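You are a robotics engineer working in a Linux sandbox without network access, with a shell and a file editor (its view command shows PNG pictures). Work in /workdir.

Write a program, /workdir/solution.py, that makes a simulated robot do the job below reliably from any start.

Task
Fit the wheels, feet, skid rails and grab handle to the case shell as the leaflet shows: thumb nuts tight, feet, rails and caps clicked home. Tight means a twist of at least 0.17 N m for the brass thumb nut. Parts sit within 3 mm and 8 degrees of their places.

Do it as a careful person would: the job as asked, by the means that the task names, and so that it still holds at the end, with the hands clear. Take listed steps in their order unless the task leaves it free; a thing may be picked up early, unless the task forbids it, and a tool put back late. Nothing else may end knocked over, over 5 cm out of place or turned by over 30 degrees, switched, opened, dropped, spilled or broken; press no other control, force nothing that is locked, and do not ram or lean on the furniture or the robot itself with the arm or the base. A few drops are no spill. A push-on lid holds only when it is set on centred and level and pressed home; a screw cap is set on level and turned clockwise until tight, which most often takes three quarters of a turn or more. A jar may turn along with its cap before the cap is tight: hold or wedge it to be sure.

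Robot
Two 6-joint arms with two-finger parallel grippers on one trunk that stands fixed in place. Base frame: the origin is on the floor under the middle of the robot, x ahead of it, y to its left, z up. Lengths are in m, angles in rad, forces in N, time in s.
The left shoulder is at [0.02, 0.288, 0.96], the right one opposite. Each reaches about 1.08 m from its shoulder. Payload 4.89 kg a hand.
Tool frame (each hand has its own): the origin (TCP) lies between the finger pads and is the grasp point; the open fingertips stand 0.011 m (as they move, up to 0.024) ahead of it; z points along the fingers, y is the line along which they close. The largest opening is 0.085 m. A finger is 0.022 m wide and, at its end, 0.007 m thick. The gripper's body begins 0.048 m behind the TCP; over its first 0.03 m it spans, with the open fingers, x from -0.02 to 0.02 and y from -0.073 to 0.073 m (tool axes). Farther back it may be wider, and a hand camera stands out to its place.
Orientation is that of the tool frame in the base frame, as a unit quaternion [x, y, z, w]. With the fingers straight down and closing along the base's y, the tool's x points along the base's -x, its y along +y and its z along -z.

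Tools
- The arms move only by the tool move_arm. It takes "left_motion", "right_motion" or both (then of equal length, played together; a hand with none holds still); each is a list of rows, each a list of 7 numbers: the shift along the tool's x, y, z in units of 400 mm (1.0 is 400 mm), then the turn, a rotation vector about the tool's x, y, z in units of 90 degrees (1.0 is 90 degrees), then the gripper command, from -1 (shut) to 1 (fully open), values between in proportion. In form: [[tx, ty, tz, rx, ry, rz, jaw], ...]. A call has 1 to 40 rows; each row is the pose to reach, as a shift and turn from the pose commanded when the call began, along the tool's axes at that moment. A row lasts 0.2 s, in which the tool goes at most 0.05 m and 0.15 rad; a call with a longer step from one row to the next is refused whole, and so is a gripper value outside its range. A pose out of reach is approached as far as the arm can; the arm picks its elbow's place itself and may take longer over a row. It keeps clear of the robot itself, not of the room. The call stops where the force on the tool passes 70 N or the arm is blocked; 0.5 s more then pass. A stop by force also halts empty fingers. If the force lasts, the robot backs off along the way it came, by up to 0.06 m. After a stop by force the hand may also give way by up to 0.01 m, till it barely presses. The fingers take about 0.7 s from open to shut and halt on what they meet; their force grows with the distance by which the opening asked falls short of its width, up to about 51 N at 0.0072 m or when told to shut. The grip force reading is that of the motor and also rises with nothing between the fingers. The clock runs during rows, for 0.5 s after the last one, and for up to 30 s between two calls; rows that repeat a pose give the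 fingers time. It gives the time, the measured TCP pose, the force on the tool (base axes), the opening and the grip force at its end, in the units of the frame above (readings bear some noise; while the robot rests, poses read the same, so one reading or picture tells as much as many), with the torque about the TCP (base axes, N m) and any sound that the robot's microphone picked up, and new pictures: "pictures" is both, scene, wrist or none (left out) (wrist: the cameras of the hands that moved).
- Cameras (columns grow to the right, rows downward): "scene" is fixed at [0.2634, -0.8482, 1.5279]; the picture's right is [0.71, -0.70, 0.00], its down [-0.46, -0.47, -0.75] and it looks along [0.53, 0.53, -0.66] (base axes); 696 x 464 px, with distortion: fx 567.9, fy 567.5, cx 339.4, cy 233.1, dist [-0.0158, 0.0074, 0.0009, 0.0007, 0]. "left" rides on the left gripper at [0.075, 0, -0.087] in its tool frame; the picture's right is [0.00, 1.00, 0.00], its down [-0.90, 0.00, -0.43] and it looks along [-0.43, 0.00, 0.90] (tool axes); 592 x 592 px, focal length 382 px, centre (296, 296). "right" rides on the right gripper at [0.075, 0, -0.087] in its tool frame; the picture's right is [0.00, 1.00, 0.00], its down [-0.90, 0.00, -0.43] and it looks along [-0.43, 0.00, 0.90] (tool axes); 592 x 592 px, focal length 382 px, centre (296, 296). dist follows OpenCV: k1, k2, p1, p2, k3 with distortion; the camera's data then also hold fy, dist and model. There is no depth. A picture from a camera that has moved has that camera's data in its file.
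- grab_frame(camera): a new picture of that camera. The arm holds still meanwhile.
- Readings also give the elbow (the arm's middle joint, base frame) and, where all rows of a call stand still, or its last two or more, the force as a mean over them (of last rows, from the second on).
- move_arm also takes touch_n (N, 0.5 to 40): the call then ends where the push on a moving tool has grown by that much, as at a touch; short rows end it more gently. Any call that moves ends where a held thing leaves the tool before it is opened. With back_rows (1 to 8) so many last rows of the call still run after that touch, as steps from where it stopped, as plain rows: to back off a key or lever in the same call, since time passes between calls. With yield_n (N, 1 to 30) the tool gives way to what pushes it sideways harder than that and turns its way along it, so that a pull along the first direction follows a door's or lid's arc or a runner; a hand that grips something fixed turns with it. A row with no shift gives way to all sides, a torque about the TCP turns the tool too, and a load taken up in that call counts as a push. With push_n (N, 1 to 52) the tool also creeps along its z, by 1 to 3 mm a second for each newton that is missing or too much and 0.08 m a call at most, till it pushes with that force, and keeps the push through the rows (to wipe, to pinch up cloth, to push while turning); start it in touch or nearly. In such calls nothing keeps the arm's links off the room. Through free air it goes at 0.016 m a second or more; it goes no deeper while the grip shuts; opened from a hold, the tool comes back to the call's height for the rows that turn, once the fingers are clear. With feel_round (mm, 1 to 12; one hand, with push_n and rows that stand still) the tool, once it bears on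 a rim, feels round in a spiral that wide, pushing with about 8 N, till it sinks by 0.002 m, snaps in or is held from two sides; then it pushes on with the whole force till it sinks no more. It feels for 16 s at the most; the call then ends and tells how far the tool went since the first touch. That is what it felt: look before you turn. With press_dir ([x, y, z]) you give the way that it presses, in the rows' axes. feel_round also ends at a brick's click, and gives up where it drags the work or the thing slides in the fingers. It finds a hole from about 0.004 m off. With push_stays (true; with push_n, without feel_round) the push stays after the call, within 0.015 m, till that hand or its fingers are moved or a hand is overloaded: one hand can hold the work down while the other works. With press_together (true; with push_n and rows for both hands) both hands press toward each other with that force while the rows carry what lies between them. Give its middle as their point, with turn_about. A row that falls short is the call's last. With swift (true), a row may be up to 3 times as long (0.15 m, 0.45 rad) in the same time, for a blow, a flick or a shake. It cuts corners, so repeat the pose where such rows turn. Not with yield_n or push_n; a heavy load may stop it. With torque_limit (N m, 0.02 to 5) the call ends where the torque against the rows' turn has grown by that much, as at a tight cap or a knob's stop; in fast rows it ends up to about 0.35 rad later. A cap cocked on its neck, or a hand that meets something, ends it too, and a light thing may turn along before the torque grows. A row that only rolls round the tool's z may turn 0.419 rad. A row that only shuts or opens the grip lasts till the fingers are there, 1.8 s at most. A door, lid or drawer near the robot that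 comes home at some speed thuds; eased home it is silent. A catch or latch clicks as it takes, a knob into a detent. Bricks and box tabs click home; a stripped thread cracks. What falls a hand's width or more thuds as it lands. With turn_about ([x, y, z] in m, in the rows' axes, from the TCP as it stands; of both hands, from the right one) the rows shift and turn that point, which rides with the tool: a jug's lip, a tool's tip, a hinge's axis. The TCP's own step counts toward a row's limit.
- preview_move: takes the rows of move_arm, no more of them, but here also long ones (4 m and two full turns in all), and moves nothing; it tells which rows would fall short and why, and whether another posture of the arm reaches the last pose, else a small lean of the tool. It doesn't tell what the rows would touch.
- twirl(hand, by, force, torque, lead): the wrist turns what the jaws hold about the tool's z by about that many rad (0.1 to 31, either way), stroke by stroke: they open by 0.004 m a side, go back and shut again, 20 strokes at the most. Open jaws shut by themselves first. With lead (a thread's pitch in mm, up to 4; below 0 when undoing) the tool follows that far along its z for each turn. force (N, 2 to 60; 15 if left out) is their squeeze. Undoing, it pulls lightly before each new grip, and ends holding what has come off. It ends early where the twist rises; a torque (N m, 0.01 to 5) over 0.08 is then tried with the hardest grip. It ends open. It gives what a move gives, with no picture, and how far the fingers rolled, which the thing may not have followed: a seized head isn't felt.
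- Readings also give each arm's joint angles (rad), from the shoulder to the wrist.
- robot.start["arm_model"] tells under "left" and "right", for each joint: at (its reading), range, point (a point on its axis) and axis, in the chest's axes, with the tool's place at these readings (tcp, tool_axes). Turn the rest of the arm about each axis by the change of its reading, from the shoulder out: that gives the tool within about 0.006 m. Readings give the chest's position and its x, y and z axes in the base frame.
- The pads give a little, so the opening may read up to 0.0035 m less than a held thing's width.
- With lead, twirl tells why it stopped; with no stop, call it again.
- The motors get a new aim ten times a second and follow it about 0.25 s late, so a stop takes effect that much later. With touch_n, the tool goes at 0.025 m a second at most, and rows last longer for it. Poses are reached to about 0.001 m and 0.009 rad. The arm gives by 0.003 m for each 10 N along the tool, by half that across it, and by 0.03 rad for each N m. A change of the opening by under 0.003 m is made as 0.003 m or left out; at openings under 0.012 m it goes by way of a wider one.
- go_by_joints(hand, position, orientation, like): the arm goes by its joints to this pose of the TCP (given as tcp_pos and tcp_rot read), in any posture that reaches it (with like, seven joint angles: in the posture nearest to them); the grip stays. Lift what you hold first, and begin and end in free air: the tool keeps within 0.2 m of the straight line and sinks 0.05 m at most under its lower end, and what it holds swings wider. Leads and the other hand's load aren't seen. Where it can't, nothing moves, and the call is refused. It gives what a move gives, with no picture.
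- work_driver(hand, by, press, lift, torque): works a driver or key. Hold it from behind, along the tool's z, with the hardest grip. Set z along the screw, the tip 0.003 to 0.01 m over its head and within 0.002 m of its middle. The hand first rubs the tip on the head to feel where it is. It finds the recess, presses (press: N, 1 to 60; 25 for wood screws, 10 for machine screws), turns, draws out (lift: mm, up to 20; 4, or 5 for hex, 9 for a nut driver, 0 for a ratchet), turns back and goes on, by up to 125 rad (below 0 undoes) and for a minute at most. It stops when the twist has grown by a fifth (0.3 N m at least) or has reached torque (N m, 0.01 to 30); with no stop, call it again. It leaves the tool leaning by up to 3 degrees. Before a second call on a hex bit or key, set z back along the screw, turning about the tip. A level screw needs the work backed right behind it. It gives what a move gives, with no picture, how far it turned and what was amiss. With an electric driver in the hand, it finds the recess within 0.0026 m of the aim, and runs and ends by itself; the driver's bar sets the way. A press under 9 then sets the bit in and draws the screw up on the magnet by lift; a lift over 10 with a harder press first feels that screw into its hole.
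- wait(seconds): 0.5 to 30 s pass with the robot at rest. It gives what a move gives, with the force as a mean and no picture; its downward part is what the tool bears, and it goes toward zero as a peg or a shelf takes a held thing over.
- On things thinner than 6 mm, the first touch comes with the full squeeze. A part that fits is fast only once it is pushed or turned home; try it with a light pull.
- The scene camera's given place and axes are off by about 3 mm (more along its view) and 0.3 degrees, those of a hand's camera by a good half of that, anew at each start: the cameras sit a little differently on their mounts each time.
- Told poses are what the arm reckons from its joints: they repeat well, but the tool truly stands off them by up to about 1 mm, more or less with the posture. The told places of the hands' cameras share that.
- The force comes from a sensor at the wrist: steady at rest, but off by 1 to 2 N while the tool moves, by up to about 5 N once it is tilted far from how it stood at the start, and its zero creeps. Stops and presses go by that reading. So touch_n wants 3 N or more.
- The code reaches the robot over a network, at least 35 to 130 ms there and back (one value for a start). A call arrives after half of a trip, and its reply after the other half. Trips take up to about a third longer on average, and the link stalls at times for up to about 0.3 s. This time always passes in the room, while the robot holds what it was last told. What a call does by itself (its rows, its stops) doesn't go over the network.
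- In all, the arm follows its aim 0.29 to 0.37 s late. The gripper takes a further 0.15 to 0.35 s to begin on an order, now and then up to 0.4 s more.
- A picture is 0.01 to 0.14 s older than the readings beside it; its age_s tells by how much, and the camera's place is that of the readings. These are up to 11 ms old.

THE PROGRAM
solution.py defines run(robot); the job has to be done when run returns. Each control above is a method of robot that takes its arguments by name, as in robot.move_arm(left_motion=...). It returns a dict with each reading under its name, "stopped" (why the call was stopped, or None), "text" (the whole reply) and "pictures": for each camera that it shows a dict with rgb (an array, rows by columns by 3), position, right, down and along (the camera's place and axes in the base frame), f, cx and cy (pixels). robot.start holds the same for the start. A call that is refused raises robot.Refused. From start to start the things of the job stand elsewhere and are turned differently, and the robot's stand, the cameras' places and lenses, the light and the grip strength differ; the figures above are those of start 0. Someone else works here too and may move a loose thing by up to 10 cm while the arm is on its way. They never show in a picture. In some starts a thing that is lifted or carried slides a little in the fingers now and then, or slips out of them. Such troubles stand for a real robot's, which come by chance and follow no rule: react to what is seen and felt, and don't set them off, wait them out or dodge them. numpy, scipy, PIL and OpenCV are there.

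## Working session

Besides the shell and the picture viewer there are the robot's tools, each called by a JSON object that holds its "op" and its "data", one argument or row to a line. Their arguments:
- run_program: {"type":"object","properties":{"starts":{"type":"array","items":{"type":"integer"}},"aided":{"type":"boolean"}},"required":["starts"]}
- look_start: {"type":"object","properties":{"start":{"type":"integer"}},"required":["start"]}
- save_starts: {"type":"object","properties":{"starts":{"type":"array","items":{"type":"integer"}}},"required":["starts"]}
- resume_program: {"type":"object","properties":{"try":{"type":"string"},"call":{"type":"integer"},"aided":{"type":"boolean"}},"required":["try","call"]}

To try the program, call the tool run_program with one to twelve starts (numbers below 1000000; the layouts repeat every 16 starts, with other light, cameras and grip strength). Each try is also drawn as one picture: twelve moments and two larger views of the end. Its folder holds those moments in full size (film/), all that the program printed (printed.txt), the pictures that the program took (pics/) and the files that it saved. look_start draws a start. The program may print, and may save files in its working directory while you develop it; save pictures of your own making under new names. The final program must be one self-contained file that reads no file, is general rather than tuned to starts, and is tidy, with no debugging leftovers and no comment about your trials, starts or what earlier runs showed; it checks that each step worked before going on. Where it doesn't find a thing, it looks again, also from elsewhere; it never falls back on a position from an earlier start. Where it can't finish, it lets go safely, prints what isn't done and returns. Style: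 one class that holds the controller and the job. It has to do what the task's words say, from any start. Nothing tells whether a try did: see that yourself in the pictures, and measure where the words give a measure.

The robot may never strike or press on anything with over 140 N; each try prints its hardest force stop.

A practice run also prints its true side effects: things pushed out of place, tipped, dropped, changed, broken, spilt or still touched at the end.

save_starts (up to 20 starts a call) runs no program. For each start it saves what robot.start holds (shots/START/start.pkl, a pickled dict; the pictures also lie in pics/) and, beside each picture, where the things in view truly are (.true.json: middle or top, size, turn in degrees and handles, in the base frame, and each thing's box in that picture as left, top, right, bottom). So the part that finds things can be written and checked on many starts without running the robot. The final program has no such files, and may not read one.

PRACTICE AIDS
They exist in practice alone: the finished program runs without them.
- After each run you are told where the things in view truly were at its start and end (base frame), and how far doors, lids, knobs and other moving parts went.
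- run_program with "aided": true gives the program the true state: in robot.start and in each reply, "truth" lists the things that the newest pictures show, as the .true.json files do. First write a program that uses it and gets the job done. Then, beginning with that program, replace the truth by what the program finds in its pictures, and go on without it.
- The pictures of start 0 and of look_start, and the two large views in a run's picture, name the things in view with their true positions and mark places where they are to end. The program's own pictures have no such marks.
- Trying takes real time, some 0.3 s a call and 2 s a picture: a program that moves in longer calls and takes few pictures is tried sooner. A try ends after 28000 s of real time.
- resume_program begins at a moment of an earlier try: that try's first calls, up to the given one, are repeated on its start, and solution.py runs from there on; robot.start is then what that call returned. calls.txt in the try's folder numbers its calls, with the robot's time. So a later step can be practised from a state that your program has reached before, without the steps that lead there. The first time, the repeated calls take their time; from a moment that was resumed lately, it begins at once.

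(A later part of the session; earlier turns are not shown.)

```bash
cd /workdir && sed -n 330,620p src/g_job.py
```

```text
            if not berth.moves:
                self.berth = self.shell.pose
                return True
            plan = self.plan(self.shell, self.shell.pose, [berth.pose], grips=grips)
            if np.isfinite(plan.cost):
                if not berth.blockers:
                    self.slide_shell(plan)
                    self.berth = berth.pose if cramped else None
                    return True
                swept = sum(footprint(SHELL.body, pose) for pose in line(self.shell.pose, berth.pose))
                if any(self.shift(self.moving_plans(part, keep_out=grown(swept, 20))) for part in berth.blockers):
                    return True
        return False

    def shell_in_reach(self):
        if self.berth is None:
            return False
        corners = SHELL.body.vertices
        return np.abs(apply(self.berth, corners) - apply(self.shell.pose, corners)).max() < 10 * MM

    # ------------------------------------------------------------ making parts fast

    def roll(self, hand, angle, step, before=(0,), after=(), **options):
        """Rolls the tool round its z, with some mm along it before and after. Gives the reason if it is stopped."""
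        count = max(math.ceil(abs(angle) / step), 1)
        rows = ([(depth, 0) for depth in before] + [(before[-1], angle * (k + 1) / count) for k in range(count)]
                + [(depth, angle) for depth in after])
        rows = [[0, 0, depth * MM / 0.4, 0, 0, turning / (math.pi / 2), self.jaw[hand]] for depth, turning in rows]
        return self.play(hand, rows, **options)

    def screw_on(self, nut, free_turns):
        """Turns the nut between the fingers down till it is tight, briskly for so many turns. A light push in the
        first stroke makes the thread catch. The open fingers go back high enough to clear the wheel."""
        hand, turns, snug = nut.hand, 0, False
        start, sweep = nut_stroke(hand, self.tool[hand][:2, 3], heading(self.shell.pose))
        while not (snug and self.tighten(nut)):
            if turns > 10:
                raise self.Setback('the thumb nut does not get tight')
            self.set_opening(hand, 0)
            step = 0.4 if turns + sweep / (2 * math.pi) < free_turns else 0.12
            snug = self.roll(hand, sweep - wrist_turn(hand, start, self.tool[hand]), step, (0, 0.5 if turns else 1.5),
                             torque_limit=0.14)
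            angle = wrist_turn(hand, start, self.tool[hand])
            turns += angle / (2 * math.pi)
            self.dev('stroke', turns, free_turns, snug and snug[:60], self.reply[hand + '_wrist_force'], self.reply[hand + '_ft_torque'], self.opening[hand] * 1000)  # DEV
            if abs(self.opening[hand] - nut.width) > 3 * MM:
                raise self.Setback('the thumb nut is not in the fingers')
            self.set_opening(hand, nut.width + 2 * RELEASE_GAP)
            self.roll(hand, -angle, 0.4, (0, -7, -7), (-7,))
            self.move(hand, [start])
        nut.fast = True

    def tighten(self, nut):
        """Grips a nut and turns on in small steps. Tells whether the torque came up to that of a tight one."""
        hand = nut.hand
        zero = self.reply[hand + '_ft_torque'][2]
        self.open_to(hand, 0)
        for _ in range(12):
            self.roll(hand, 0.06, 0.06)
            self.dev('   twist', self.reply[hand + '_ft_torque'][2], zero)  # DEV
            if self.reply[hand + '_ft_torque'][2] - zero > TIGHT:
                return True
        return False

    def awaits_click(self, part):
        """Whether a part has to click home and hasn't been heard to."""
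        points = [apply(part.seat, np.array(point) * MM) for point in part.sort.clicks]
        return bool(points) and not any(count_near(point, self.clicks) for point in points)

    def press_on(self, part, point):
        """Presses straight down on a point of a part with the shut fingertips, ever harder, till it clicks. Gives how
        far the point then stands above its place."""
        top = apply(self.shell.pose @ part.seat, np.array(point) * MM)
        ways = list(product(np.arange(-180, 180, 10) * DEGREE, PRESSES))
        tools = np.array([upright_tool(top, yaw, lean * DEGREE) @ frame((-aside * MM, 0, -fingertip(0)))
                          for yaw, (lean, aside, _) in ways])
        maps, prices = self.room(self.heights([part])), [price for _, (_, _, price) in ways]
        costs = np.array([effort(hand, tools) + crowding(hand, tools, hand_points(0), maps) + prices
                          + 0.03 * np.abs(arm_posture(hand, tools)[0] - arm_posture(hand, self.tool[hand])[0]).sum(1)
                          + 0.3 * (hand != part.hand) for hand in HANDS])
        if not np.isfinite(costs).any():
            raise self.Setback(f'no room to press the {part.sort.name}')
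        side, best = np.unravel_index(np.nanargmin(costs), costs.shape)
        hand, tool = HANDS[side], tools[best]
        self.dev('press way', part.sort.name, hand, ways[best], costs[side, best])  # DEV
        self.set_opening(hand, 0)
        self.move(hand, self.way_to(hand, shifted(tool, EZ * 20 * MM)))
        zero = np.array(self.reply[hand + '_wrist_force'])
        self.follow(hand, line(self.tool[hand], shifted(tool, -EZ * 3 * MM), 3 * MM), touch_n=5)
        for _ in range(20):
            force = self.reply[hand + '_wrist_force'] - zero
            self.dev('   press', force, (self.tool[hand] - tool)[:3, 3] * 1000, not self.awaits_click(part))  # DEV
            if force[2] > (FIRM_PUSH if self.awaits_click(part) else 10):
                break
            step = np.r_[0.1 * force[:2], -min(2.5, 1 + 0.2 * (FIRM_PUSH - force[2]))] * MM
            self.move(hand, [shifted(self.tool[hand], step)])
        height = (self.tool[hand] - tool)[2, 3]
        self.rise(hand, 45 * MM)
        return height

    def press_home(self, part):
        """Presses on a part till it clicks. One that is down without a click is taken up again by the inspection."""
        for point in 2 * part.sort.clicks:
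            height = self.press_on(part, point)
            self.dev('pressed', part.sort.name, not self.awaits_click(part), height * 1000)  # DEV
            if not self.awaits_click(part):
                return
        if abs(height) > 1.5 * MM:
            raise self.Setback(f'the {part.sort.name} does not click home')

    # ------------------------------------------------------------ the job

    def at_seat(self, sort, pose, seat):
        """Whether a part in this pose stands at a seat, made fast or not."""
        have, want = apply(inverse(self.shell.pose) @ pose, sort.body.vertices), apply(seat, sort.body.vertices)
        error = np.maximum(np.abs(have.min(0) - want.min(0)), np.abs(have.max(0) - want.max(0)))
        return error[:2].max() < 4 * MM and error[2] < max(sort.slack, 5) * MM

    def check_seated(self, part, view):
        """Looks whether a part stands at its seat, in doubt from more sides; if not, it no longer counts as fitted."""
        self.check_shell(view, part.seat[:3, 3])
        views, middle = [view], apply(self.shell.pose @ part.seat, part.sort.body.middle)
        for sight in (None, *SIGHTS[1:]):
            if sight is not None:
                views.append(self.look_at(part.hand, middle, self.tool[part.hand], 0.17 + part.sort.body.radius, sight))
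            pose, match = self.measure(views, part, ((1, 1, 1, 1, 1, 1), 5), ((1, 1, 6, 2, 2, 1), 20))
            self.dev_fit('fitted', part, pose, match)  # DEV
            if match > 0.5 and self.at_seat(part.sort, pose, part.seat):
                return
        self.fitted = [other for other in self.fitted if other is not part]
        raise self.Setback(f'the {part.sort.name} is not at its seat')

    def count_in(self, part, seat):
        """From here on the part is one with the shell."""
        part.seat, part.fast, self.held = seat, False, None
        self.forget(part)
        self.fitted.append(part)

    def finish(self, part, view):
        """Checks a part that was let go on its seat, and makes it fast if it isn't yet."""
        hand = part.hand
        self.check_seated(part, view)
        if part.sort.clicks:
            self.press_home(part)
        elif part.sort is NUT and not part.fast:
            self.set_opening(hand, part.width + 2 * RELEASE_GAP)
            self.move(hand, self.way_to(hand, nut_stroke(hand, part.pose[:2, 3], heading(self.shell.pose))[0]))
            self.screw_on(part, 0)
            self.let_go(part)
        part.fast = True
        self.dev_save(part.sort.name)  # DEV

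    def fit(self, plan):
        """Takes a part to its seat and makes it fast."""
        part, seat = plan.part, inverse(self.shell.pose) @ plan.target
        self.dev('plan', part.sort.name, plan.hand, plan.cost, 'lean', math.degrees(math.acos(min(-plan.take[2, 2], 1))))  # DEV
        self.take(plan)
        if part.sort is NUT:
            start = nut_stroke(part.hand, plan.target[:2, 3], heading(self.shell.pose))[0]
            seat = seat @ spin(heading(start @ part.hold) - heading(plan.target))
        self.insert(seat)
        height = self.misfit(seat)[2]
        self.count_in(part, seat)
        if part.sort is NUT:
            self.screw_on(part, height / THREAD_PITCH - 1)
        self.let_go(part)
        self.finish(part, self.look(part.hand))

    def bring_on(self, parts):
        """Fits one of some like parts, or else moves it, its neighbours or the shell so that it can be fitted. Tells
        whether any of that could be done."""
        if parts[0].sort is HOUSING or self.shell_in_reach():
            plan = min((self.plan_seating(part, part.pose) for part in parts), key=lambda plan: plan.cost)
            if np.isfinite(plan.cost):
                self.fit(plan)
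                return True
        if self.fitted and not self.shell_in_reach() and not any(map(self.astray, parts)):
            return self.bring_shell()
        if any(self.shift(plans(part)) for plans, part in product((self.staging_plans, self.clearing_plans), parts)):
            return True
        return any(self.bring_shell([part]) for part in parts if self.fitted and self.beside_shell(part))

    def advance(self, sort):
        """Does the next thing that brings a part of this sort to its seat."""
        self.take_stock()
        parts = [part for part in self.loose if part.sort is sort]
        for part in parts:
            for seat in self.free_seats(sort):
                if self.at_seat(sort, part.pose, seat):
                    part.hand, part.width = nearest_hand(part.pose[:3, 3]), sort.grips[0].width
                    self.count_in(part, seat)
        for part in self.fitted:
            if not part.fast:
                middle = apply(self.shell.pose @ part.seat, sort.body.middle)
                return self.finish(part, self.look_at(part.hand, middle, self.tool[part.hand], 0.22))
        if not parts:
            raise self.Setback(f'no {sort.name} is to be seen')
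        astray = [part for part in parts if self.astray(part)]
        if not (astray and self.bring_on(astray) or len(astray) < len(parts) and self.bring_on(parts)):
            self.shyness = 0
            raise self.Setback(f'no way to bring the {sort.name} to its seat')

    def free_hands(self):
        """Puts down what is held, or opens the fingers where they hold nothing, and lifts the hands clear."""
        part = self.held
        if self.holds() and part is not self.shell:
            self.rise(part.hand, 40 * MM)
            self.put_away()
        self.held = None
        for hand in HANDS:
            if self.tool[hand][2, 3] < TABLE + 0.18:
                if self.jaw[hand] == -1:
                    self.open_to(hand, self.opening[hand] + 2 * RELEASE_GAP)
                self.rise(hand, TABLE + 0.18 - self.tool[hand][2, 3])

    def undone(self, sort):
        return sort.count - sum(part.sort is sort and part.fast for part in self.fitted)

    def attempt(self, action, *arguments):
        """Carries out an action, and tells whether that went without a setback."""
        try:
            action(*arguments)
        except (self.Setback, self.robot.Refused, ValueError) as setback:
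            print(f'Setback: {setback}')
            self.in_doubt = True
            return False
        return True

    def take_stock(self):
        """At first and after a setback, frees the hands and finds out where everything is."""
        if self.in_doubt:
            self.free_hands()
            self.survey()
            self.in_doubt = False
            self.dev_save('survey')  # DEV

    def fit_all(self, sort):
        """Fits the parts of one sort, and tells whether it could."""
        while undone := self.undone(sort):
            self.used_spots, self.vain_looks = [], {}
            for _ in range(PATIENCE):
                self.attempt(self.advance, sort)
                if self.undone(sort) < undone:
                    break
            else:
                return False
        return True

    def inspect(self):
        """Looks the finished shell over, half by half: the parts that hold the others must still be at their seats,
        and those that click must have been heard to."""
        self.take_stock()
        for side in (-1, 1):
            middle = apply(self.shell.pose, np.array([80 * side, 0, 60]) * MM)
            hand = nearest_hand(middle)
            self.set_opening(hand, FULL_OPENING)
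            view = self.look_at(hand, middle, self.tool[hand], 0.3)
            for part in self.fitted:
                if (part.sort.clicks or part.sort is NUT) and part.seat[0, 3] * side > 0:
                    self.check_seated(part, view)
        for part in self.fitted:
            if self.awaits_click(part):
                part.fast = False
                raise self.Setback(f'the {part.sort.name} has not clicked')

    def withdraw(self):
        self.free_hands()
        for hand in HANDS:
            self.move(hand, self.route(hand, PARKED[hand]))

    def work(self):
        """Does the leaflet's steps in their order, as far as it gets, and leaves the hands empty and clear."""
        for _ in range(3):
            if not all(self.fit_all(sort) for sort in STEPS) or self.attempt(self.inspect):
                break
        for _ in range(3):
            if self.attempt(self.withdraw):
                break
        left = [f'{self.undone(sort)} x {sort.name}' for sort in STEPS if self.undone(sort)]
        print('Not fitted: ' + ', '.join(left) if left else 'All parts are fitted.')


def run(robot):
    CaseFitter(robot).work()
```

```bash
cd /workdir && ls runs | tail -30 && ls runs/043_start89 | head -20 && head -c 1500 runs/043_start89/calls.txt && cat runs/043_start89/printed.txt && cat runs/043_start93/printed.txt | head -30; cat devwrap.py; cat build.py
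```

```text
035_start82
035_start83
036_start64
037_start83
038_start83
039_start68
040_start66
040_start69
040_start70
040_start71
040_start73
040_start74
040_start76
040_start78
040_start79
040_start81
041_start66
042_start74
043_start84
043_start85
043_start86
043_start87
043_start88
043_start89
043_start90
043_start91
043_start92
043_start93
043_start94
043_start95
calls.txt
film
film.png
pics
printed.txt
solution.py
1 3.2 s move_arm
2 6.9 s move_arm
3 11.6 s move_arm
4 15.0 s move_arm
5 19.7 s move_arm
6 23.2 s move_arm
7 27.8 s move_arm
8 31.1 s move_arm
9 36.1 s move_arm
10 41.0 s move_arm
11 44.7 s move_arm
12 49.3 s move_arm
13 77.5 s move_arm
14 80.6 s move_arm
15 83.0 s move_arm
16 84.9 s move_arm
17 89.4 s move_arm
18 92.7 s move_arm
19 94.0 s move_arm
20 95.4 s move_arm
21 96.3 s move_arm
22 101.2 s move_arm
23 102.5 s move_arm
24 104.4 s move_arm
25 105.7 s move_arm
26 112.1 s move_arm
27 118.3 s move_arm
28 122.0 s move_arm
29 124.9 s move_arm
30 127.3 s move_arm
31 129.2 s move_arm
32 135.9 s move_arm
33 138.0 s move_arm
34 141.2 s move_arm
35 142.5 s move_arm
36 144.0 s move_arm
37 144.9 s move_arm
38 149.4 s move_arm
39 150.7 s move_arm
40 152.4 s move_arm
41 153.7 s move_arm
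42 160.9 s move_arm
43 166.6 s move_arm
44 169.5 s move_arm
45 172.6 s move_arm
46 174.9 s move_arm
47 176.7 s move_arm
48 182.2 s move_arm
49 184.8 s move_arm
50 186.1 s move_arm
51 187.4 s move_arm
52 189.3 s move_arm
53 192.5 s move_arm
54 197.2 s move_arm
55 200.9 s move_arm
56 236.0 s move_arm
57 237.3 s move_arm
58 244.1 s move_arm
59 246.7 s move_arm
60 249.1 s move_arm
61 251.0 s move_arm
62 255.9 s move_arm
63 258.3 s move_arm
64 259.8 s move_arm
65 261.7 s move_arm
66 263.6 s move_arm
67 266.5 s move_arm
68 270.6 s move_arm
69 275.0 s move_arm
70 294.5 s move_arm
71 297.4 s move_arm
72 299.7 s move_arm
73 301.4 s move_arm
74 307.0 s move_arm
75 309.4 s move_arm
76 310.8 s move_arm
77 312.8 s mSetback: the thumb nut is not in the fingers
Setback: the thumb nut is not at its seat
All parts are fitted.
Setback: the housing has moved
Setback: the thumb nut is not in the fingers
Setback: the thumb nut is not at its seat
Setback: a part slipped from the right hand
Setback: no way to bring the foot to its seat
Setback: no way to bring the foot to its seat
Setback: no way to bring the foot to its seat
Setback: no way to bring the foot to its seat
Setback: no way to bring the foot to its seat
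Setback: no way to bring the foot to its seat
Setback: no way to bring the foot to its seat
Setback: no way to bring the foot to its seat
Setback: no way to bring the foot to its seat
Setback: no way to bring the foot to its seat
Setback: no way to bring the foot to its seat
Setback: no way to bring the foot to its seat
Setback: no way to bring the foot to its seat
Setback: no way to bring the foot to its seat
Setback: no way to bring the foot to its seat
Setback: no way to bring the foot to its seat
Setback: no way to bring the foot to its seat
Setback: no way to bring the foot to its seat
Setback: no way to bring the foot to its seat
Not fitted: 1 x foot, 2 x rail, 1 x handle, 2 x cap


# ======================================================================== DEV
import os, pickle, io, base64, zlib, time as _time, traceback
np.set_printoptions(precision=2, suppress=True, linewidth=170)
_SORTS = {s.name: s for s in (SHELL, KEEPER_RACK, WHEEL_RACK, *STEPS)}
_REFS = {'S' + n: s for n, s in _SORTS.items()}
_REFS.update({f'G{n}{k}': g for n, s in _SORTS.items() for k, g in enumerate(getattr(s, 'grips', []))})
_IDS = {id(v): k for k, v in _REFS.items()}
class _P(pickle.Pickler):
    def persistent_id(self, o): return _IDS.get(id(o))
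class _U(pickle.Unpickler):
    def persistent_load(self, n): return _REFS[n]
_print = print
def print(*a, **k):
    if os.path.exists('calls.pkl') and os.getcwd() != '/tmp':
        with open('log.txt', 'a') as f: _print(*a, file=f)
        if str(a[0]).startswith(('Setback', 'Not fitted', 'All parts', 'The ', 'DROP')): _print(' '.join(map(str, a))[:70])
    else: _print(*a, **k)
class Spy:
    def __init__(s, robot):
        s._r = robot; s.start = robot.start; s.Refused = robot.Refused; s.n = 0; s.t = 0; s.truth = None
        s.f = open('calls.pkl', 'wb'); s._save('start', {}, robot.start)
    def _save(s, name, kw, r):
        r = dict(r); r['pictures'] = {h: {k: v for k, v in p.items() if k != 'rgb'} for h, p in (r.get('pictures') or {}).items()}
        pickle.dump((s.n, name, kw, r), s.f); s.f.flush()
    def __getattr__(s, name):
        f = getattr(s._r, name)
        def call(**kw):
            r = f(**kw); s.n += 1; s._save(name, kw, r); s.t = r.get('time', s.t)
            extra = [l for l in r['text'].split('\n') if not l.startswith(('left_', 'right_', 'time', 'chest', 'truth')) and l.strip()]
            extra = [l[:260] for l in extra if 'picture' not in l[:40] and 'joints allow' not in l and 'changed by as much' not in l]
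            if extra: print(f'  [{s.n}] {name}:', ' | '.join(extra))
            return r
        return call
def _dev(self, *a): print(f'[{self.robot.n} {self.robot.t:.0f}s]', *[round(float(x), 3) if isinstance(x, (float, np.floating)) else (x.split(' (')[0] + ' TOUCH' if isinstance(x, str) and 'changed by as much' in x else x) for x in a], flush=True)
def _dev_things(self):
    for th in self.things():
        print(f"    {th.sort.name:12s} {getattr(th, 'match', 0):.2f} up {th.pose[2,2]:5.2f}", (apply(th.pose, th.sort.body.middle) * 1000).round(1), round(math.degrees(math.atan2(th.pose[1, 0], th.pose[0, 0])), 1))
def _dev_fit(self, tag, thing, pose, match):
    d = (apply(pose, thing.sort.body.middle) - apply(thing.pose, thing.sort.body.middle)) * 1000
    if not hasattr(self, 'last_fit') or self.last_fit[2] is not pose: self.dev(tag, thing.sort.name, 'not in view'); return
    views, body, _, screens, e, c = self.last_fit
    self.dev(tag, thing.sort.name, f'e{e:.2f} c{c:.2f}', d, np.degrees(turn_vector(pose[:3, :3] @ thing.pose[:3, :3].T)), f'open {self.opening[views[0].hand]*1000:.1f}' if tag in ('gripped', 'in hand') else '')
    with open('fits.pkl', 'ab') as f:
        pickle.dump((self.robot.n, tag, thing.sort.name, views[0].hand, project(views[0], apply(pose, body.points[visible_edges(views[0], body, pose, screens)])).astype(np.float32), pose, thing.pose, views[0].pose), f)
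def _dev_save(self, tag=''):
    b = io.BytesIO(); _P(b).dump({k: v for k, v in self.__dict__.items() if k not in ('robot', 'reply', 'last_fit', 'last_guesses', 'candidates', 'views', 'view', 'survey', 'free_hands', 'free_seats', 'undone', 'patience', 'insert', 'bring_on')})
    open(f'state_{self.robot.n}.z', 'wb').write(zlib.compress(b.getvalue())); self.dev('=====', tag)
CaseFitter.dev, CaseFitter.dev_things, CaseFitter.dev_fit, CaseFitter.dev_save = _dev, _dev_things, _dev_fit, _dev_save
def make(robot):
    job = CaseFitter(Spy(robot))
    if STATE:
        job.__dict__.update(_U(io.BytesIO(zlib.decompress(base64.b64decode(STATE)))).load()); job.note(robot.start); job.robot.n = FIRST; job.wall = job.wall or max(int(job.table.any(0).argmax() - 0.12 / CELL), 1); [setattr(p, 'fast', True) for p in job.fitted if not hasattr(p, 'fast')]; job.clicks = job.clicks if isinstance(job.clicks, list) else [apply(p.seat, np.array(p.sort.clicks[0]) * MM) for p in job.fitted if p.sort.clicks]; job.in_doubt = False
    return job
"""build.py final | build.py [exp.py] [state file]"""
import sys,glob,base64,re
src=''.join(open(f).read() for f in sorted(glob.glob('src/*.py')))
a=sys.argv[1:]
if a==['final']:
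    out=''.join(l for l in src.splitlines(True) if not l.rstrip().endswith('# DEV'))
else:
    exp=[x for x in a if x.endswith('.py')]; st=[x for x in a if x.endswith('.z')]
    out=src+open('devwrap.py').read()
    out+='STATE=%r\nFIRST=%d\n'%((base64.b64encode(open(st[0],'rb').read()).decode(),int(re.search(r'_(\d+)\.z',st[0])[1])) if st else ('',0))
    out+=open(exp[0]).read() if exp else 'def run(robot):\n    job = make(robot); t = _time.process_time(); job.work(); print("cpu", _time.process_time() - t)\n'
open('solution.py','w').write(out); compile(out,'s','exec'); print(len(out.splitlines()),'lines')
```

```bash
cd /workdir && cat dev.py | head -120; cat x9.py; cat t9.py; cat pinch.py; cat lg.sh
```

```text
import os; os.environ['OPENBLAS_NUM_THREADS']='1'
import glob,pickle,time,json,sys
sys.path.insert(0,'/workdir')
from vt import sheet
_src=''.join(open(f).read() for f in sorted(glob.glob('/workdir/src/*.py')))
open('/tmp/all.py','w').write(_src)
exec(compile(_src,'/tmp/all.py','exec'))
np.set_printoptions(precision=3,suppress=True,linewidth=160)
PAL=np.array([(255,0,255),(120,160,255),(0,0,0),(128,128,128),(255,255,255),(0,150,150),(255,0,0),(255,128,0),(255,255,0),(160,110,60)],np.uint8)
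def overlay(view,items,scale=2,crop=True,gamma=0.7,others=(),pad=25):
    W=[project(view,apply(p,b.points[visible_edges(view,b,p,others)])) for b,p in items]
    W=np.vstack(W+[np.zeros((0,2))])
    lo,hi=np.array([0,0]),np.array([592,592])
    if crop and len(W): lo=np.maximum(W.min(0)-pad,0).astype(int);hi=np.minimum(W.max(0)+pad,592).astype(int)
    im=(255*(view.rgb[lo[1]:hi[1],lo[0]:hi[0]]/255.)**gamma).astype(np.uint8)
    im=cv2.resize(im,None,fx=scale,fy=scale,interpolation=cv2.INTER_CUBIC)
    for w in W:
        p=((w-lo+.5)*scale-.5).round().astype(int)
        if 0<=p[0]<im.shape[1] and 0<=p[1]<im.shape[0]: im[p[1]:p[1]+(scale>1.5)+1,p[0]:p[0]+(scale>1.5)+1]=(0,255,0)
    return im
def rawview(c,opening=0.085,gain=None):
    cam=camera_pose(c); a=math.asin(0.43)
    mount=frame(CAMERA,np.array([[0,1,0],[-math.cos(a),0,-math.sin(a)],[-math.sin(a),0,math.cos(a)]]).T)
    v=Record(pose=cam,f=c['f'],centre=np.array([c['cx']-.5,c['cy']-.5]),rgb=c['rgb'],image=GAMMA[c['rgb']],tool=cam@inverse(mount),gripper=gripper_body(round(opening/MM)))
    v.labels=colour_labels(v.rgb,np.ones(3) if gain is None else gain); v.labels[grown(silhouette(v,v.gripper,v.tool),4)>0]=0
    return v
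exec(open('/workdir/devwrap.py').read())
@lru_cache(None)
def calls(run):
    out={}
    with open(f'/workdir/runs/{run}/calls.pkl','rb') as f:
        while True:
            try: n,name,kw,r=pickle.load(f)
            except EOFError: break
            out[n]=(name,kw,r)
    return out
@lru_cache(None)
def _picmap(run):
    c=calls(run); m={}
    for h in HANDS:
        ns=[n for n in sorted(c) if c[n][0]!='start' and h in c[n][2]['pictures']]
        fs=sorted(glob.glob(f'/workdir/runs/{run}/pics/*_{h}.png'),key=lambda f:int(os.path.basename(f).split('_')[0]))
        m.update({(n,h):f for n,f in zip(ns[::-1],fs[::-1])})
    return m
def picfile(run,n,h): return _picmap(run)[n,h]
def pic(run,n,h): return np.ascontiguousarray(cv2.imread(picfile(run,n,h))[:,:,::-1])
class Replay:
    class Refused(Exception): pass
    class End(BaseException): pass
    def __init__(s,run,first=0):
        s.run=run; s.c=calls(run); s.n=first; s.start=s.c[first][2] if first in s.c else s.c[0][2]; s.t=0
    def __getattr__(s,name):
        def call(**kw):
            s.n+=1
            if s.n not in s.c: raise s.End()
            nm,_,r=s.c[s.n]; assert nm==name,(s.n,nm,name); r=dict(r); s.t=r.get('time',0)
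            r['pictures']={h:dict(p,rgb=pic(s.run,s.n,h)) for h,p in r['pictures'].items()}
            return r
        return call
def load(run,n=0):
    J=CaseFitter(Replay(run,n))
    if n: J.__dict__.update(_U(io.BytesIO(zlib.decompress(open(f'/workdir/runs/{run}/state_{n}.z','rb').read()))).load()); J.note(J.robot.start)
    return J
def viewof(J,run,n):
    r=calls(run)[n][2]; h=list(r['pictures'])[0]; keep=J.robot
    J.robot=Replay(run,n-1); J.move=lambda *a,**k: J.note(J.robot.move_arm()); v=J.look(h); del J.move; J.robot=keep
    return v
def fits(run):
    out=[]
    with open(f'/workdir/runs/{run}/fits.pkl','rb') as f:
        while True:
            try: out.append(pickle.load(f))
            except EOFError: return out
def hmap(J):
    im=np.clip((J.heights()-TABLE)*1800+40*J.table,0,255).astype(np.uint8); return np.dstack([im]*3)[::-1,::-1]
os.chdir('/tmp')
_sheet=sheet
def sheet(ims,cols,fn='v/a.png',*a,**k): _sheet(ims,cols,'/workdir/'+fn,*a,**k)
def fitsheet(run,lo=0,hi=10**9,cols=4,scale=1.0,tags=None,crop=0):
    by={}
    for n,tag,name,h,W,pose,start,cam in fits(run):
        if lo<=n<=hi and (tags is None or tag in tags): by.setdefault((n,h),[]).append((tag,name,W))
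    ims=[]
    for (n,h),L in by.items():
        try: im=pic(run,n,h)
        except KeyError: continue
        im=(255*(im/255.)**0.7).astype(np.uint8); lo_=np.zeros(2)
        if crop:
            c=L[-1][2].mean(0); lo_=np.clip(c-crop/2,0,592-crop).astype(int); im=im[lo_[1]:lo_[1]+crop,lo_[0]:lo_[0]+crop]
        im=cv2.resize(im,None,fx=scale,fy=scale,interpolation=cv2.INTER_CUBIC if scale>1 else cv2.INTER_AREA)
        for k,(tag,name,W) in enumerate(L):
            for p in ((W-lo_+.5)*scale-.5).round().astype(int):
                if 0<=p[0]<im.shape[1] and 0<=p[1]<im.shape[0]: im[p[1],p[0]]=[(0,255,0),(255,0,255),(255,255,0)][k%3]
        cv2.putText(im,f"{n} "+','.join(f'{t} {m}' for t,m,_ in L)[:50],(3,14),0,0.45,(255,0,0),1)
        ims.append(im)
    sheet(ims,cols)
def picsheet(run,ns,cols=4,scale=1.0,gamma=0.7):
    ims=[]
    for n in ns:
        for h in calls(run)[n][2]['pictures']:
            im=pic(run,n,h).copy(); cv2.putText(im,f'{n} {h}',(3,20),0,0.7,(255,0,0),2); ims.append(im)
    sheet(ims,cols,scale=scale,gamma=gamma)
SORTS=_SORTS
def stateat(R,n):
    ns=sorted(int(f.split('_')[-1][:-2]) for f in glob.glob(f'/workdir/runs/{R}/state_*.z'))
    return load(R,min([k for k in ns if k>=n]+[ns[-1]]))
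import re
def piccalls(R,n,k): return [m for m in sorted(calls(R)) if m<=n and calls(R)[m][0]!='start' and calls(R)[m][2]['pictures']][-k:]
def statebefore(R,n):
    ns=sorted(int(f.split('_')[-1][:-2]) for f in glob.glob(f'/workdir/runs/{R}/state_*.z'))
    return load(R,max([k for k in ns if k<=n]+[ns[0]]))
def logof(R):
    f=f'/workdir/runs/{R}/log.txt'
    return open(f if os.path.exists(f) else f'/workdir/runs/{R}/printed.txt').read().splitlines()
def surveyviews(R,n):
    J=statebefore(R,n); J.held=None
    return J,[viewof(J,R,m) for m in piccalls(R,n,10)]
PATIENCE = 8
def run(robot):
    J = make(robot)
    sort = next(s for s in STEPS if J.undone(s))
    print('The step is done:', J.fit_all(sort))
    if sort is CAP: J.work()
    else: J.withdraw()
"""offline fuzz with dropped models: t9.py seed count [sort names]"""
from dev import *
import mujoco
from multiprocessing import Pool
def show(p): return f'{p.part.sort.name[:4]} {p.hand[0]} w{p.pinch.width*1000:.0f}{"R" if p.pinch.least<4*MM else ""} {p.target[2,:3].round(1)}'.replace('-0. ','0').replace('0. ','0').replace('  ',' ')
RUNS=[f'034_start{k}' for k in range(72,84)]+[f'029_start{k}' for k in range(68,72)]
def states(R): return sorted(int(f.split('_')[-1][:-2]) for f in glob.glob(f'/workdir/runs/{R}/state_*.z'))
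def settle(J,part,vel=np.zeros(6),T=2.5):
    meshes,geoms=[],[]
    def add(c):
        meshes.append(f'<mesh name="m{len(meshes)}" vertex="{" ".join("%.5f"%x for x in c.ravel())}"/>'); return f'<geom type="mesh" mesh="m{len(meshes)-1}"/>'
    mid=middle_of(part)
    for th in J.things():
        if th is not part:
            for c,m,r in zip(th.sort.body.corners,th.sort.body.middles,th.sort.body.radii):
                if np.linalg.norm((apply(th.pose,m)-mid)[:2])<r+0.25: geoms.append(add(apply(th.pose,c)))
    own=''.join(add(c) for c in part.sort.body.corners)
    m=mujoco.MjModel.from_xml_string(f'<mujoco><option timestep="0.001" cone="elliptic"/><default><geom friction="0.5 0.005 0.0004" condim="6" solref="0.004 1"/></default><asset>{"".join(meshes)}</asset><worldbody><geom type="plane" size="3 3 1" pos="0 0 {TABLE}"/>{"".join(geoms)}<body><freejoint/>{own}</body></worldbody></mujoco>')
    d=mujoco.MjData(m); q=Rotation.from_matrix(part.pose[:3,:3]).as_quat(); d.qpos[:]=[*part.pose[:3,3],q[3],*q[:3]]; d.qvel[:]=vel
    mujoco.mj_step(m,d,int(T/0.001))
    part.pose=frame(d.qpos[:3],Rotation.from_quat([*d.qpos[4:],d.qpos[3]]).as_matrix())
    res=nearest_rest(part.sort,part.pose); up=max((part.pose@s for s in part.sort.spins),key=lambda q:q[2,:3]@res[2,:3])
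    if up[2,:3]@res[2,:3]>math.cos(2*DEGREE): part.pose=turned(up,swing(up[:3,:3]@res[2,:3],EZ),apply(up,part.sort.body.middle))
def setup(seed,names):
    rng=np.random.default_rng(seed); R=RUNS[rng.integers(len(RUNS))]
    sort=SORTS[names[rng.integers(len(names))]]
    for n in rng.permutation(states(R)):
        J=load(R,int(n)); J.used_spots=[]; J.in_doubt=False; J.clicks=[]
        if next((s for s in STEPS if J.undone(s)),None) is sort and any(p.sort is sort for p in J.loose) and (sort is HOUSING or J.shell_in_reach()): break
    else: return None
    J.dev=J.dev_fit=J.dev_save=lambda *a:None
    parts=[p for p in J.loose if p.sort is sort]; plan=min((J.plan_seating(p,p.pose) for p in parts),key=lambda p:p.cost)
    if np.isfinite(plan.cost): part,a,b=plan.part,plan.start,plan.target
    else: part=parts[0]; a=part.pose; b=frame((J.shell.pose@J.free_seats(sort)[0])[:3,3],a[:3,:3])
    s=0 if rng.random()<0.25 else rng.random()**1.3
    d=(b-a)[:3,3]*(1,1,0); pose=frame(a[:3,3]+s*d+rng.normal(size=3)*0.006*(1,1,0),turn(s*turn_vector(b[:3,:3]@a[:3,:3].T))@turn(rng.normal(size=3)*0.08)@a[:3,:3])
    pose[2,3]+=TABLE+0.115-apply(pose,sort.body.vertices)[:,2].min(); part.pose=pose
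    settle(J,part,np.r_[unit(d)*0.17*(s>0)*rng.random(),rng.normal(size=3)*2.5])
    return J,R,n,part
class Done(BaseException): pass
def one(a):
    seed,names=a; s=setup(seed,names)
    if s is None: return None
    J,R,n,part=s; sort=part.sort; t=time.time(); mid=middle_of(part)
    out=[f'{seed} {R[-2:]}/{n} {sort.name} up{part.pose[2,:3].round(1)} sh{(apply(inverse(J.shell.pose),mid)*1000).round()} d{stretch(nearest_hand(mid),mid):.2f}:']
    def fit(plan):
        if plan.part is part: raise Done
        out.append('fit other'); J.count_in(plan.part,inverse(J.shell.pose)@plan.target); plan.part.fast=True; settle(J,part,T=1)
    def take(plan): J.cur=plan
    def set_down(pose):
        p=J.cur; out.append(show(p)); p.part.pose=shifted(pose,EZ*MM); J.used_spots.append(pose[:2,3]); settle(J,p.part,T=1)
        if p.part is not part: settle(J,part,T=1)
    def slide(plan):
        out.append(f'slide {((plan.target-J.shell.pose)[:2,3]*1000).round()} {math.degrees(heading(inverse(J.shell.pose)@plan.target)):.0f}')
        for pose in line(J.shell.pose,plan.target,15*MM): J.shell.pose=pose; settle(J,part,T=0.3)
    def finish(p,view):
        p.fast=True
        if p is part: out.append('seated by itself'); raise Done
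    J.fit,J.take,J.set_down,J.slide_shell,J.finish,J.look_at=fit,take,set_down,slide,finish,lambda *a:None
    ok=False
    try:
        for k in range(14): J.advance(sort)
        out.append('LOOP')
    except Done: ok=True
    except J.Setback as e: out.append(f'STUCK {e}')
    return ok,len([o for o in out if o!='fit other'])-1,' | '.join(out)+f' {time.time()-t:.0f}s',sort.name,seed
if __name__=='__main__':
    names=[x.replace('_',' ') for x in sys.argv[3:]] or [s.name for s in STEPS]; tally={}
    seeds=[int(x) for x in sys.argv[1].split(',')] if ',' in sys.argv[1] else [int(sys.argv[1])+k for k in range(int(sys.argv[2]))]
    with Pool(2) as p:
        for r in p.imap_unordered(one,[(s,names) for s in seeds]):
            if r is None: continue
            tally.setdefault(r[3],[]).append(r[1] if r[0] else 'X')
            if not r[0] or r[1]>4 or os.environ.get('ALL'): print('ok  ' if r[0] else 'FAIL',re.sub(' +',' ',r[2])[:230],flush=True)
    for k in sorted(tally): print(k,''.join(map(str,tally[k])))
"""offline: shut two pads on a model part and lift it"""
from dev import *
import mujoco
def squeeze(sort,pose,tool,width,mu=0.7,err=(0,0,0),others=()):
    meshes=[]
    def add(c,extra=''):
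        meshes.append(f'<mesh name="m{len(meshes)}" vertex="{" ".join("%.5f"%x for x in c.ravel())}"/>'); return f'<geom type="mesh" mesh="m{len(meshes)-1}" {extra}/>'
    own=''.join(add(c,'density="1200"') for c in sort.body.corners)
    fixed=''.join(add(c) for c in others)
    tool=shifted(tool,err); q=Rotation.from_matrix(tool[:3,:3]).as_quat(); half=min(width+2*TAKE_GAP,FULL_OPENING)/2; tip=fingertip(width)
    pads=''.join(f'<body pos="0 {s*(half+.0035)} {tip-.01875}" gravcomp="1"><joint name="f{s}" type="slide" axis="0 {-s} 0" damping="40" armature="0.3" range="0 {half}"/><geom type="box" size=".011 .0035 .01875" priority="1" friction="{mu} 0.005 0.0001" condim="4" contype="2" conaffinity="2" solref="0.004 1" solimp="0.95 0.99 0.001"/></body>' for s in (1,-1))
    m=mujoco.MjModel.from_xml_string(f'''<mujoco><option timestep="0.001" cone="elliptic" impratio="10" integrator="implicitfast"/><default><geom friction="0.5 0.005 0.0002" condim="6" solref="0.004 1"/></default><asset>{"".join(meshes)}</asset><worldbody><geom type="plane" size="3 3 1" pos="0 0 {TABLE}"/>{fixed}
    <body pos="{' '.join(map(str,tool[:3,3]))}" gravcomp="1"><joint name="z" type="slide" axis="0 0 1" armature="3"/><inertial pos="0 0 0" mass="1" diaginertia="1 1 1"/><body quat="{q[3]} {q[0]} {q[1]} {q[2]}">{pads}</body></body>
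    <body><freejoint/>{own.replace('density','contype="3" conaffinity="3" density')}</body></worldbody>
    <equality><joint joint1="f1" joint2="f-1" solref="0.004 1"/></equality>
    <actuator><position joint="z" kp="8000" kv="300"/><position joint="f1" kp="6000" forcerange="-45 45"/><position joint="f-1" kp="6000" forcerange="-45 45"/></actuator></mujoco>''')
    d=mujoco.MjData(m); q=Rotation.from_matrix(pose[:3,:3]).as_quat(); d.qpos[3:]=[*pose[:3,3],q[3],*q[:3]]
    now=lambda: frame(d.qpos[3:6],Rotation.from_quat([*d.qpos[7:],d.qpos[6]]).as_matrix())
    for k in range(100): d.ctrl[1:]=k*0.0006; mujoco.mj_step(m,d,10)
    mid=apply(pose,sort.body.middle); moved=np.linalg.norm(apply(now(),sort.body.middle)-mid); before=now()
    for k in range(60): d.ctrl[0]=min(k,40)*0.0015; mujoco.mj_step(m,d,10)
    up=apply(now(),sort.body.middle)[2]-mid[2]
    return up>0.045, moved, math.degrees(np.linalg.norm(turn_vector(now()[:3,:3]@pose[:3,:3].T))), 2*(half-d.qpos[1])
#!/bin/bash
# lg.sh run width: the notable lines of a run
grep -v "6dof\|shell shell\|^    \|   press\|stroke\|twist\| off \|in hand\|seen \|gripped\|fitted .* e0\|torque grew\|shell fits\|=====\|mount\|duel\|identified\|missing \[\]\|move_arm" runs/$1/log.txt | sed 's/np.float64//g; s/; the commanded pose is now the measured one//; s/stopped in row/row/' | cut -c1-${2:-170}
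```

```bash
cd /workdir && for r in runs/029_start66 runs/034_start72 runs/034_start73; do echo == $r; grep -h -A6 " off " $r/log.txt | grep -A5 -B1 "down thumb nut" | cut -c1-200 | head -44; done
```

```text
== runs/029_start66
[125 405s] off [0.06 0.35 8.95]
[126 406s] down thumb nut stopped in row 4 TOUCH [ 0.26 -0.25  5.75]
[128 412s] stroke 0.556 4.754 None [1.1, -2.4, -1.8] [-0.04, 0.09, 0.02] 23.7
[131 421s] stroke 1.111 4.754 None [0.5, 0.7, 0.5] [-0.07, 0.11, 0.02] 24.7
[134 429s] stroke 1.666 4.754 None [0.8, 0.4, 0.5] [0.01, 0.16, 0.0] 23.9
[137 437s] stroke 2.222 4.754 None [0.7, 0.9, 1.0] [-0.21, 0.07, 0.01] 24.7
[140 445s] stroke 2.778 4.754 None [1.0, 0.3, 0.6] [-0.07, 0.13, 0.03] 23.9
--
[182 558s] off [0.16 0.57 9.43]
[183 560s] down thumb nut stopped in row 4 TOUCH [-0.94 -0.03  6.63]
[185 565s] stroke 0.557 5.631 None [0.8, 0.0, 0.6] [0.02, 0.09, 0.01] 24.4
[188 574s] stroke 1.114 5.631 None [-5.1, 0.1, 3.6] [0.01, 0.25, 0.05] 12.0
Setback: the thumb nut is not in the fingers
[201 625s] shell fits [(np.float64(0.88), array([2.3, 3.5])), (np.float64(0.88), array([2.3, 3.5])), (np.float64(0.28), array([ 33.8, 137.5])), (np.float64(0.23), array([  87.2, -112.2]))]
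[201 625s] missing []
--
[250 849s] off [-0.01 -0.51  9.67]
[251 850s] down thumb nut stopped in row 4 TOUCH [ 0.19 -0.31  6.67]
[253 855s] stroke 0.557 5.668 None [0.4, 3.9, -3.3] [0.19, 0.27, 0.04] 23.7
[256 864s] stroke 1.113 5.668 None [3.6, -4.5, 0.0] [0.11, 0.08, 0.04] 23.9
[259 873s] stroke 1.669 5.668 None [-1.4, -3.5, 1.0] [0.04, 0.1, 0.03] 24.7
[262 881s] stroke 2.225 5.668 None [0.4, -0.5, 0.9] [0.04, 0.13, 0.04] 23.9
[265 889s] stroke 2.78 5.668 None [-1.5, -2.0, 0.4] [0.03, 0.15, 0.04] 24.7
--
[304 998s] off [-0.67  0.49  9.6 ]
[305 1000s] down thumb nut stopped in row 4 TOUCH [-0.22 -0.06  5.9 ]
[307 1005s] stroke 0.597 4.897 None [0.6, -0.2, -3.2] [0.07, 0.07, 0.01] 24.4
[310 1013s] stroke 1.196 4.897 None [0.9, -0.3, 0.5] [0.1, 0.15, 0.02] 24.4
[313 1022s] stroke 1.795 4.897 None [0.7, 0.2, 0.4] [0.25, 0.17, 0.0] 24.4
[316 1030s] stroke 2.393 4.897 None [1.2, -0.8, 0.4] [0.1, 0.12, 0.01] 24.4
[319 1038s] stroke 2.99 4.897 None [1.0, -0.4, 0.6] [0.09, 0.14, 0.03] 24.4
--
[361 1150s] off [0.18 0.26 9.34]
[362 1151s] down thumb nut stopped in row 4 TOUCH [-0.1  -0.35  5.84]
[364 1157s] stroke 0.608 4.837 None [0.0, 0.5, -2.9] [-0.08, 0.04, 0.03] 23.9
[367 1166s] stroke 1.216 4.837 None [0.5, -0.3, 0.3] [-0.01, 0.14, -0.01] 23.7
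[370 1176s] stroke 1.824 4.837 None [0.6, 0.7, 0.3] [-0.07, 0.1, 0.05] 23.9
[373 1184s] stroke 2.431 4.837 None [0.9, -0.3, -0.1] [-0.04, 0.12, 0.04] 23.9
[376 1193s] stroke 3.039 4.837 None [1.1, 0.7, 0.3] [-0.01, 0.15, 0.02] 23.9
== runs/034_start72
[136 458s] off [-0.18 -0.95  9.13]
[137 459s] down thumb nut stopped in row 3 TOUCH [-0.34 -0.39  5.83]
[138 462s] stroke 0.575 4.827 None [-3.3, -2.2, 3.9] [0.04, 0.0, 0.03] 25.0
[141 472s] stroke 1.15 4.827 None [-3.5, 0.8, 0.8] [0.02, 0.11, 0.04] 24.6
[144 480s] stroke 1.723 4.827 None [0.5, -0.2, 0.0] [-0.12, 0.08, 0.03] 23.8
[147 488s] stroke 2.297 4.827 None [0.1, -0.1, 0.1] [0.01, 0.05, 0.03] 25.0
[150 496s] stroke 2.871 4.827 None [0.0, 0.0, -0.3] [0.02, 0.05, 0.02] 25.0
--
[193 605s] off [-0.38  0.38  9.56]
[194 607s] down thumb nut stopped in row 3 TOUCH [-0.48 -0.07  5.87]
[195 610s] stroke 0.571 4.866 None [-3.1, 0.2, -1.9] [0.05, 0.07, 0.01] 23.8
[198 618s] stroke 1.142 4.866 None [2.0, -2.9, -0.5] [-0.11, 0.06, 0.02] 25.0
[201 626s] stroke 1.713 4.866 None [1.4, -2.7, 0.3] [0.02, 0.1, 0.03] 25.0
[204 634s] stroke 2.284 4.866 None [0.7, -1.0, 0.1] [0.1, 0.07, 0.03] 24.2
[207 642s] stroke 2.856 4.866 None [0.8, -1.2, 0.6] [0.1, 0.13, 0.01] 24.6
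--
[246 751s] off [-0.07  0.62  8.89]
[247 752s] down thumb nut stopped in row 3 TOUCH [-0.1   0.13  6.  ]
[248 756s] stroke 0.631 4.998 None [0.9, -0.9, 2.8] [0.08, 0.19, 0.04] 24.6
[251 764s] stroke 1.26 4.998 None [1.2, -0.2, -0.2] [0.01, 0.22, 0.03] 24.2
[254 772s] stroke 1.891 4.998 None [3.2, -2.9, 0.7] [-0.1, 0.15, 0.04] 25.0
[257 780s] stroke 2.522 4.998 None [4.5, -0.6, 0.0] [0.04, 0.14, 0.03] 25.0
[260 789s] stroke 3.153 4.998 None [1.6, -0.1, 0.3] [-0.01, 0.31, 0.03] 24.2
--
[297 897s] off [-0.32  0.15  9.93]
[298 899s] down thumb nut stopped in row 4 TOUCH [0.52 0.8  5.33]
[300 901s] in hand thumb nut e0.85 c0.93 [0.29 0.03 0.38] [0.01 0.04 0.01] open 24.2
[300 901s] shell shell e0.78 c0.98 [-0.05  0.96  0.  ] [0.   0.   0.06] 
[302 904s] off [-0.57 -0.4   9.3 ]
[303 905s] down thumb nut stopped in row 3 TOUCH [-0.32 -0.6   5.7 ]
[305 908s] in hand thumb nut e0.90 c0.94 [0.51 0.37 0.06] [-0.03 -0.09  0.02] open 24.2
[305 908s] shell shell e0.78 c0.98 [-0.32  0.43  0.  ] [0.   0.   0.03] 
[307 910s] off [-0.24 -0.65  8.57]
[308 912s] down thumb nut stopped in row 4 TOUCH [-0.65 -0.67  5.47]
[310 914s] in hand thumb nut e0.89 c0.93 [1.08 0.39 0.11] [-0.    0.33  0.04] open 24.2
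[310 914s] shell shell e0.80 c0.98 [-0.08  0.47  0.  ] [0.   0.   0.01] 
[312 917s] off [ 0.54 -0.55  5.77]
[313 918s] down thumb nut stopped in row 3 TOUCH [ 0.54 -0.55  5.77]
[315 921s] in hand thumb nut e0.90 c0.92 [ 0.02 -0.19  0.24] [ 0.06 -0.4  -0.  ] open 24.2
[315 921s] shell shell e0.78 c0.99 [-0.59 -0.24  0.  ] [0.  0.  0.1] 
[317 923s] off [0.79 0.25 9.81]
[318 925s] down thumb nut stopped in row 4 TOUCH [0.08 0.19 5.71]
[319 928s] stroke 0.619 4.712 None [4.0, -5.3, 0.8] [0.19, 0.19, 0.02] 23.8
[322 937s] stroke 1.238 4.712 None [-1.9, -4.3, 2.1] [0.02, 0.17, 0.02] 24.2
== runs/034_start73
[182 641s] off [-0.15 -0.25  9.4 ]
[183 643s] down thumb nut stopped in row 3 TOUCH [-0.15 -0.31  6.6 ]
[184 646s] stroke 0.576 5.603 None [0.0, 0.1, 1.4] [-0.13, 0.03, 0.02] 24.0
[187 654s] stroke 1.151 5.603 None [-0.2, 0.6, 0.9] [-0.09, -0.02, 0.02] 24.3
[190 662s] stroke 1.725 5.603 None [-1.0, 0.4, 1.4] [-0.13, -0.07, 0.03] 24.9
[193 670s] stroke 2.301 5.603 None [-0.2, 0.4, 0.4] [-0.05, -0.02, 0.02] 24.9
[196 679s] stroke 2.876 5.603 None [-1.4, -0.6, 0.8] [-0.03, -0.19, 0.03] 23.7
--
[259 887s] off [ 0.27  0.49 10.05]
[260 889s] down thumb nut stopped in row 5 TOUCH [-0.14 -0.06  6.35]
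[261 891s] stroke 0.574 5.35 None [-0.3, 0.0, 3.0] [0.06, 0.12, 0.02] 24.0
[264 900s] stroke 1.146 5.35 None [1.7, 1.7, 1.5] [-0.26, 0.03, 0.02] 24.9
[267 908s] stroke 1.719 5.35 None [-0.9, 0.1, 0.7] [-0.13, -0.09, 0.02] 24.9
[270 915s] stroke 2.292 5.35 None [-0.4, 1.2, 1.4] [-0.17, -0.12, 0.03] 24.0
[273 923s] stroke 2.866 5.35 None [-2.6, 1.0, 1.5] [0.02, -0.01, 0.03] 24.3
--
[310 1022s] off [-0.46 -0.    9.01]
[311 1023s] down thumb nut stopped in row 3 TOUCH [0.04 0.69 6.21]
[313 1026s] in hand thumb nut e0.95 c0.87 [-0.2  -0.05  0.12] [ 0.13 -0.02  0.01] open 24.0
[313 1026s] shell shell e0.75 c0.99 [ 0.13 -0.75  0.  ] [-0.   -0.   -0.07] 
[315 1028s] off [-0.26  1.18  8.33]
[316 1030s] down thumb nut stopped in row 4 TOUCH [0.45 0.65 6.43]
[318 1032s] in hand thumb nut e0.93 c0.87 [-0.16 -0.05  0.17] [ 0.41 -0.38  0.01] open 24.0
[318 1032s] shell shell e0.76 c0.99 [ 0.01 -0.67  0.  ] [-0.   -0.   -0.13] 
[320 1034s] off [0.45 1.06 9.09]
[321 1036s] down thumb nut stopped in row 4 TOUCH [0.16 0.25 6.59]
[322 1039s] stroke 0.571 5.593 None [-2.8, -2.3, 3.4] [-0.21, 0.03, 0.03] 23.7
[325 1047s] stroke 1.141 5.593 None [-2.7, -1.6, 1.2] [-0.11, 0.07, 0.02] 24.9
[328 1054s] stroke 1.713 5.593 None [-2.6, -2.2, 1.6] [-0.01, 0.02, 0.04] 24.9
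[331 1063s] stroke 2.284 5.593 None [-1.3, -1.2, 1.9] [0.08, -0.05, 0.03] 24.0
[334 1071s] stroke 2.854 5.593 None [1.4, 2.9, 1.7] [-0.07, -0.12, 0.03] 24.3
--
[371 1162s] off [ 0.38 -0.14 10.01]
[372 1163s] down thumb nut stopped in row 3 TOUCH [ 0.58 -0.14  7.71]
[373 1166s] stroke 0.575 6.713 None [0.1, -0.1, -2.3] [0.06, 0.11, 0.0] 23.7
[376 1174s] stroke 1.149 6.713 None [-1.7, -2.6, 0.4] [0.04, 0.08, 0.02] 24.3
[379 1182s] stroke 1.725 6.713 None [-2.8, -2.2, 1.6] [0.0, 0.04, 0.03] 24.9
[382 1191s] stroke 2.299 6.713 None [-2.4, -2.2, 1.9] [-0.03, 0.06, 0.03] 24.3
[385 1199s] stroke 2.874 6.713 None [-2.7, -2.8, 2.1] [0.07, 0.17, 0.02] 23.7
```

```bash
cd /workdir; grep -l "not in the fingers" runs/*/log.txt runs/*/printed.txt
```

```text
runs/024_start48/log.txt
runs/029_start66/log.txt
runs/031_start66/log.txt
runs/040_start73/log.txt
runs/024_start48/printed.txt
runs/029_start66/printed.txt
runs/031_start66/printed.txt
runs/040_start73/printed.txt
runs/043_start89/printed.txt
runs/043_start93/printed.txt
```

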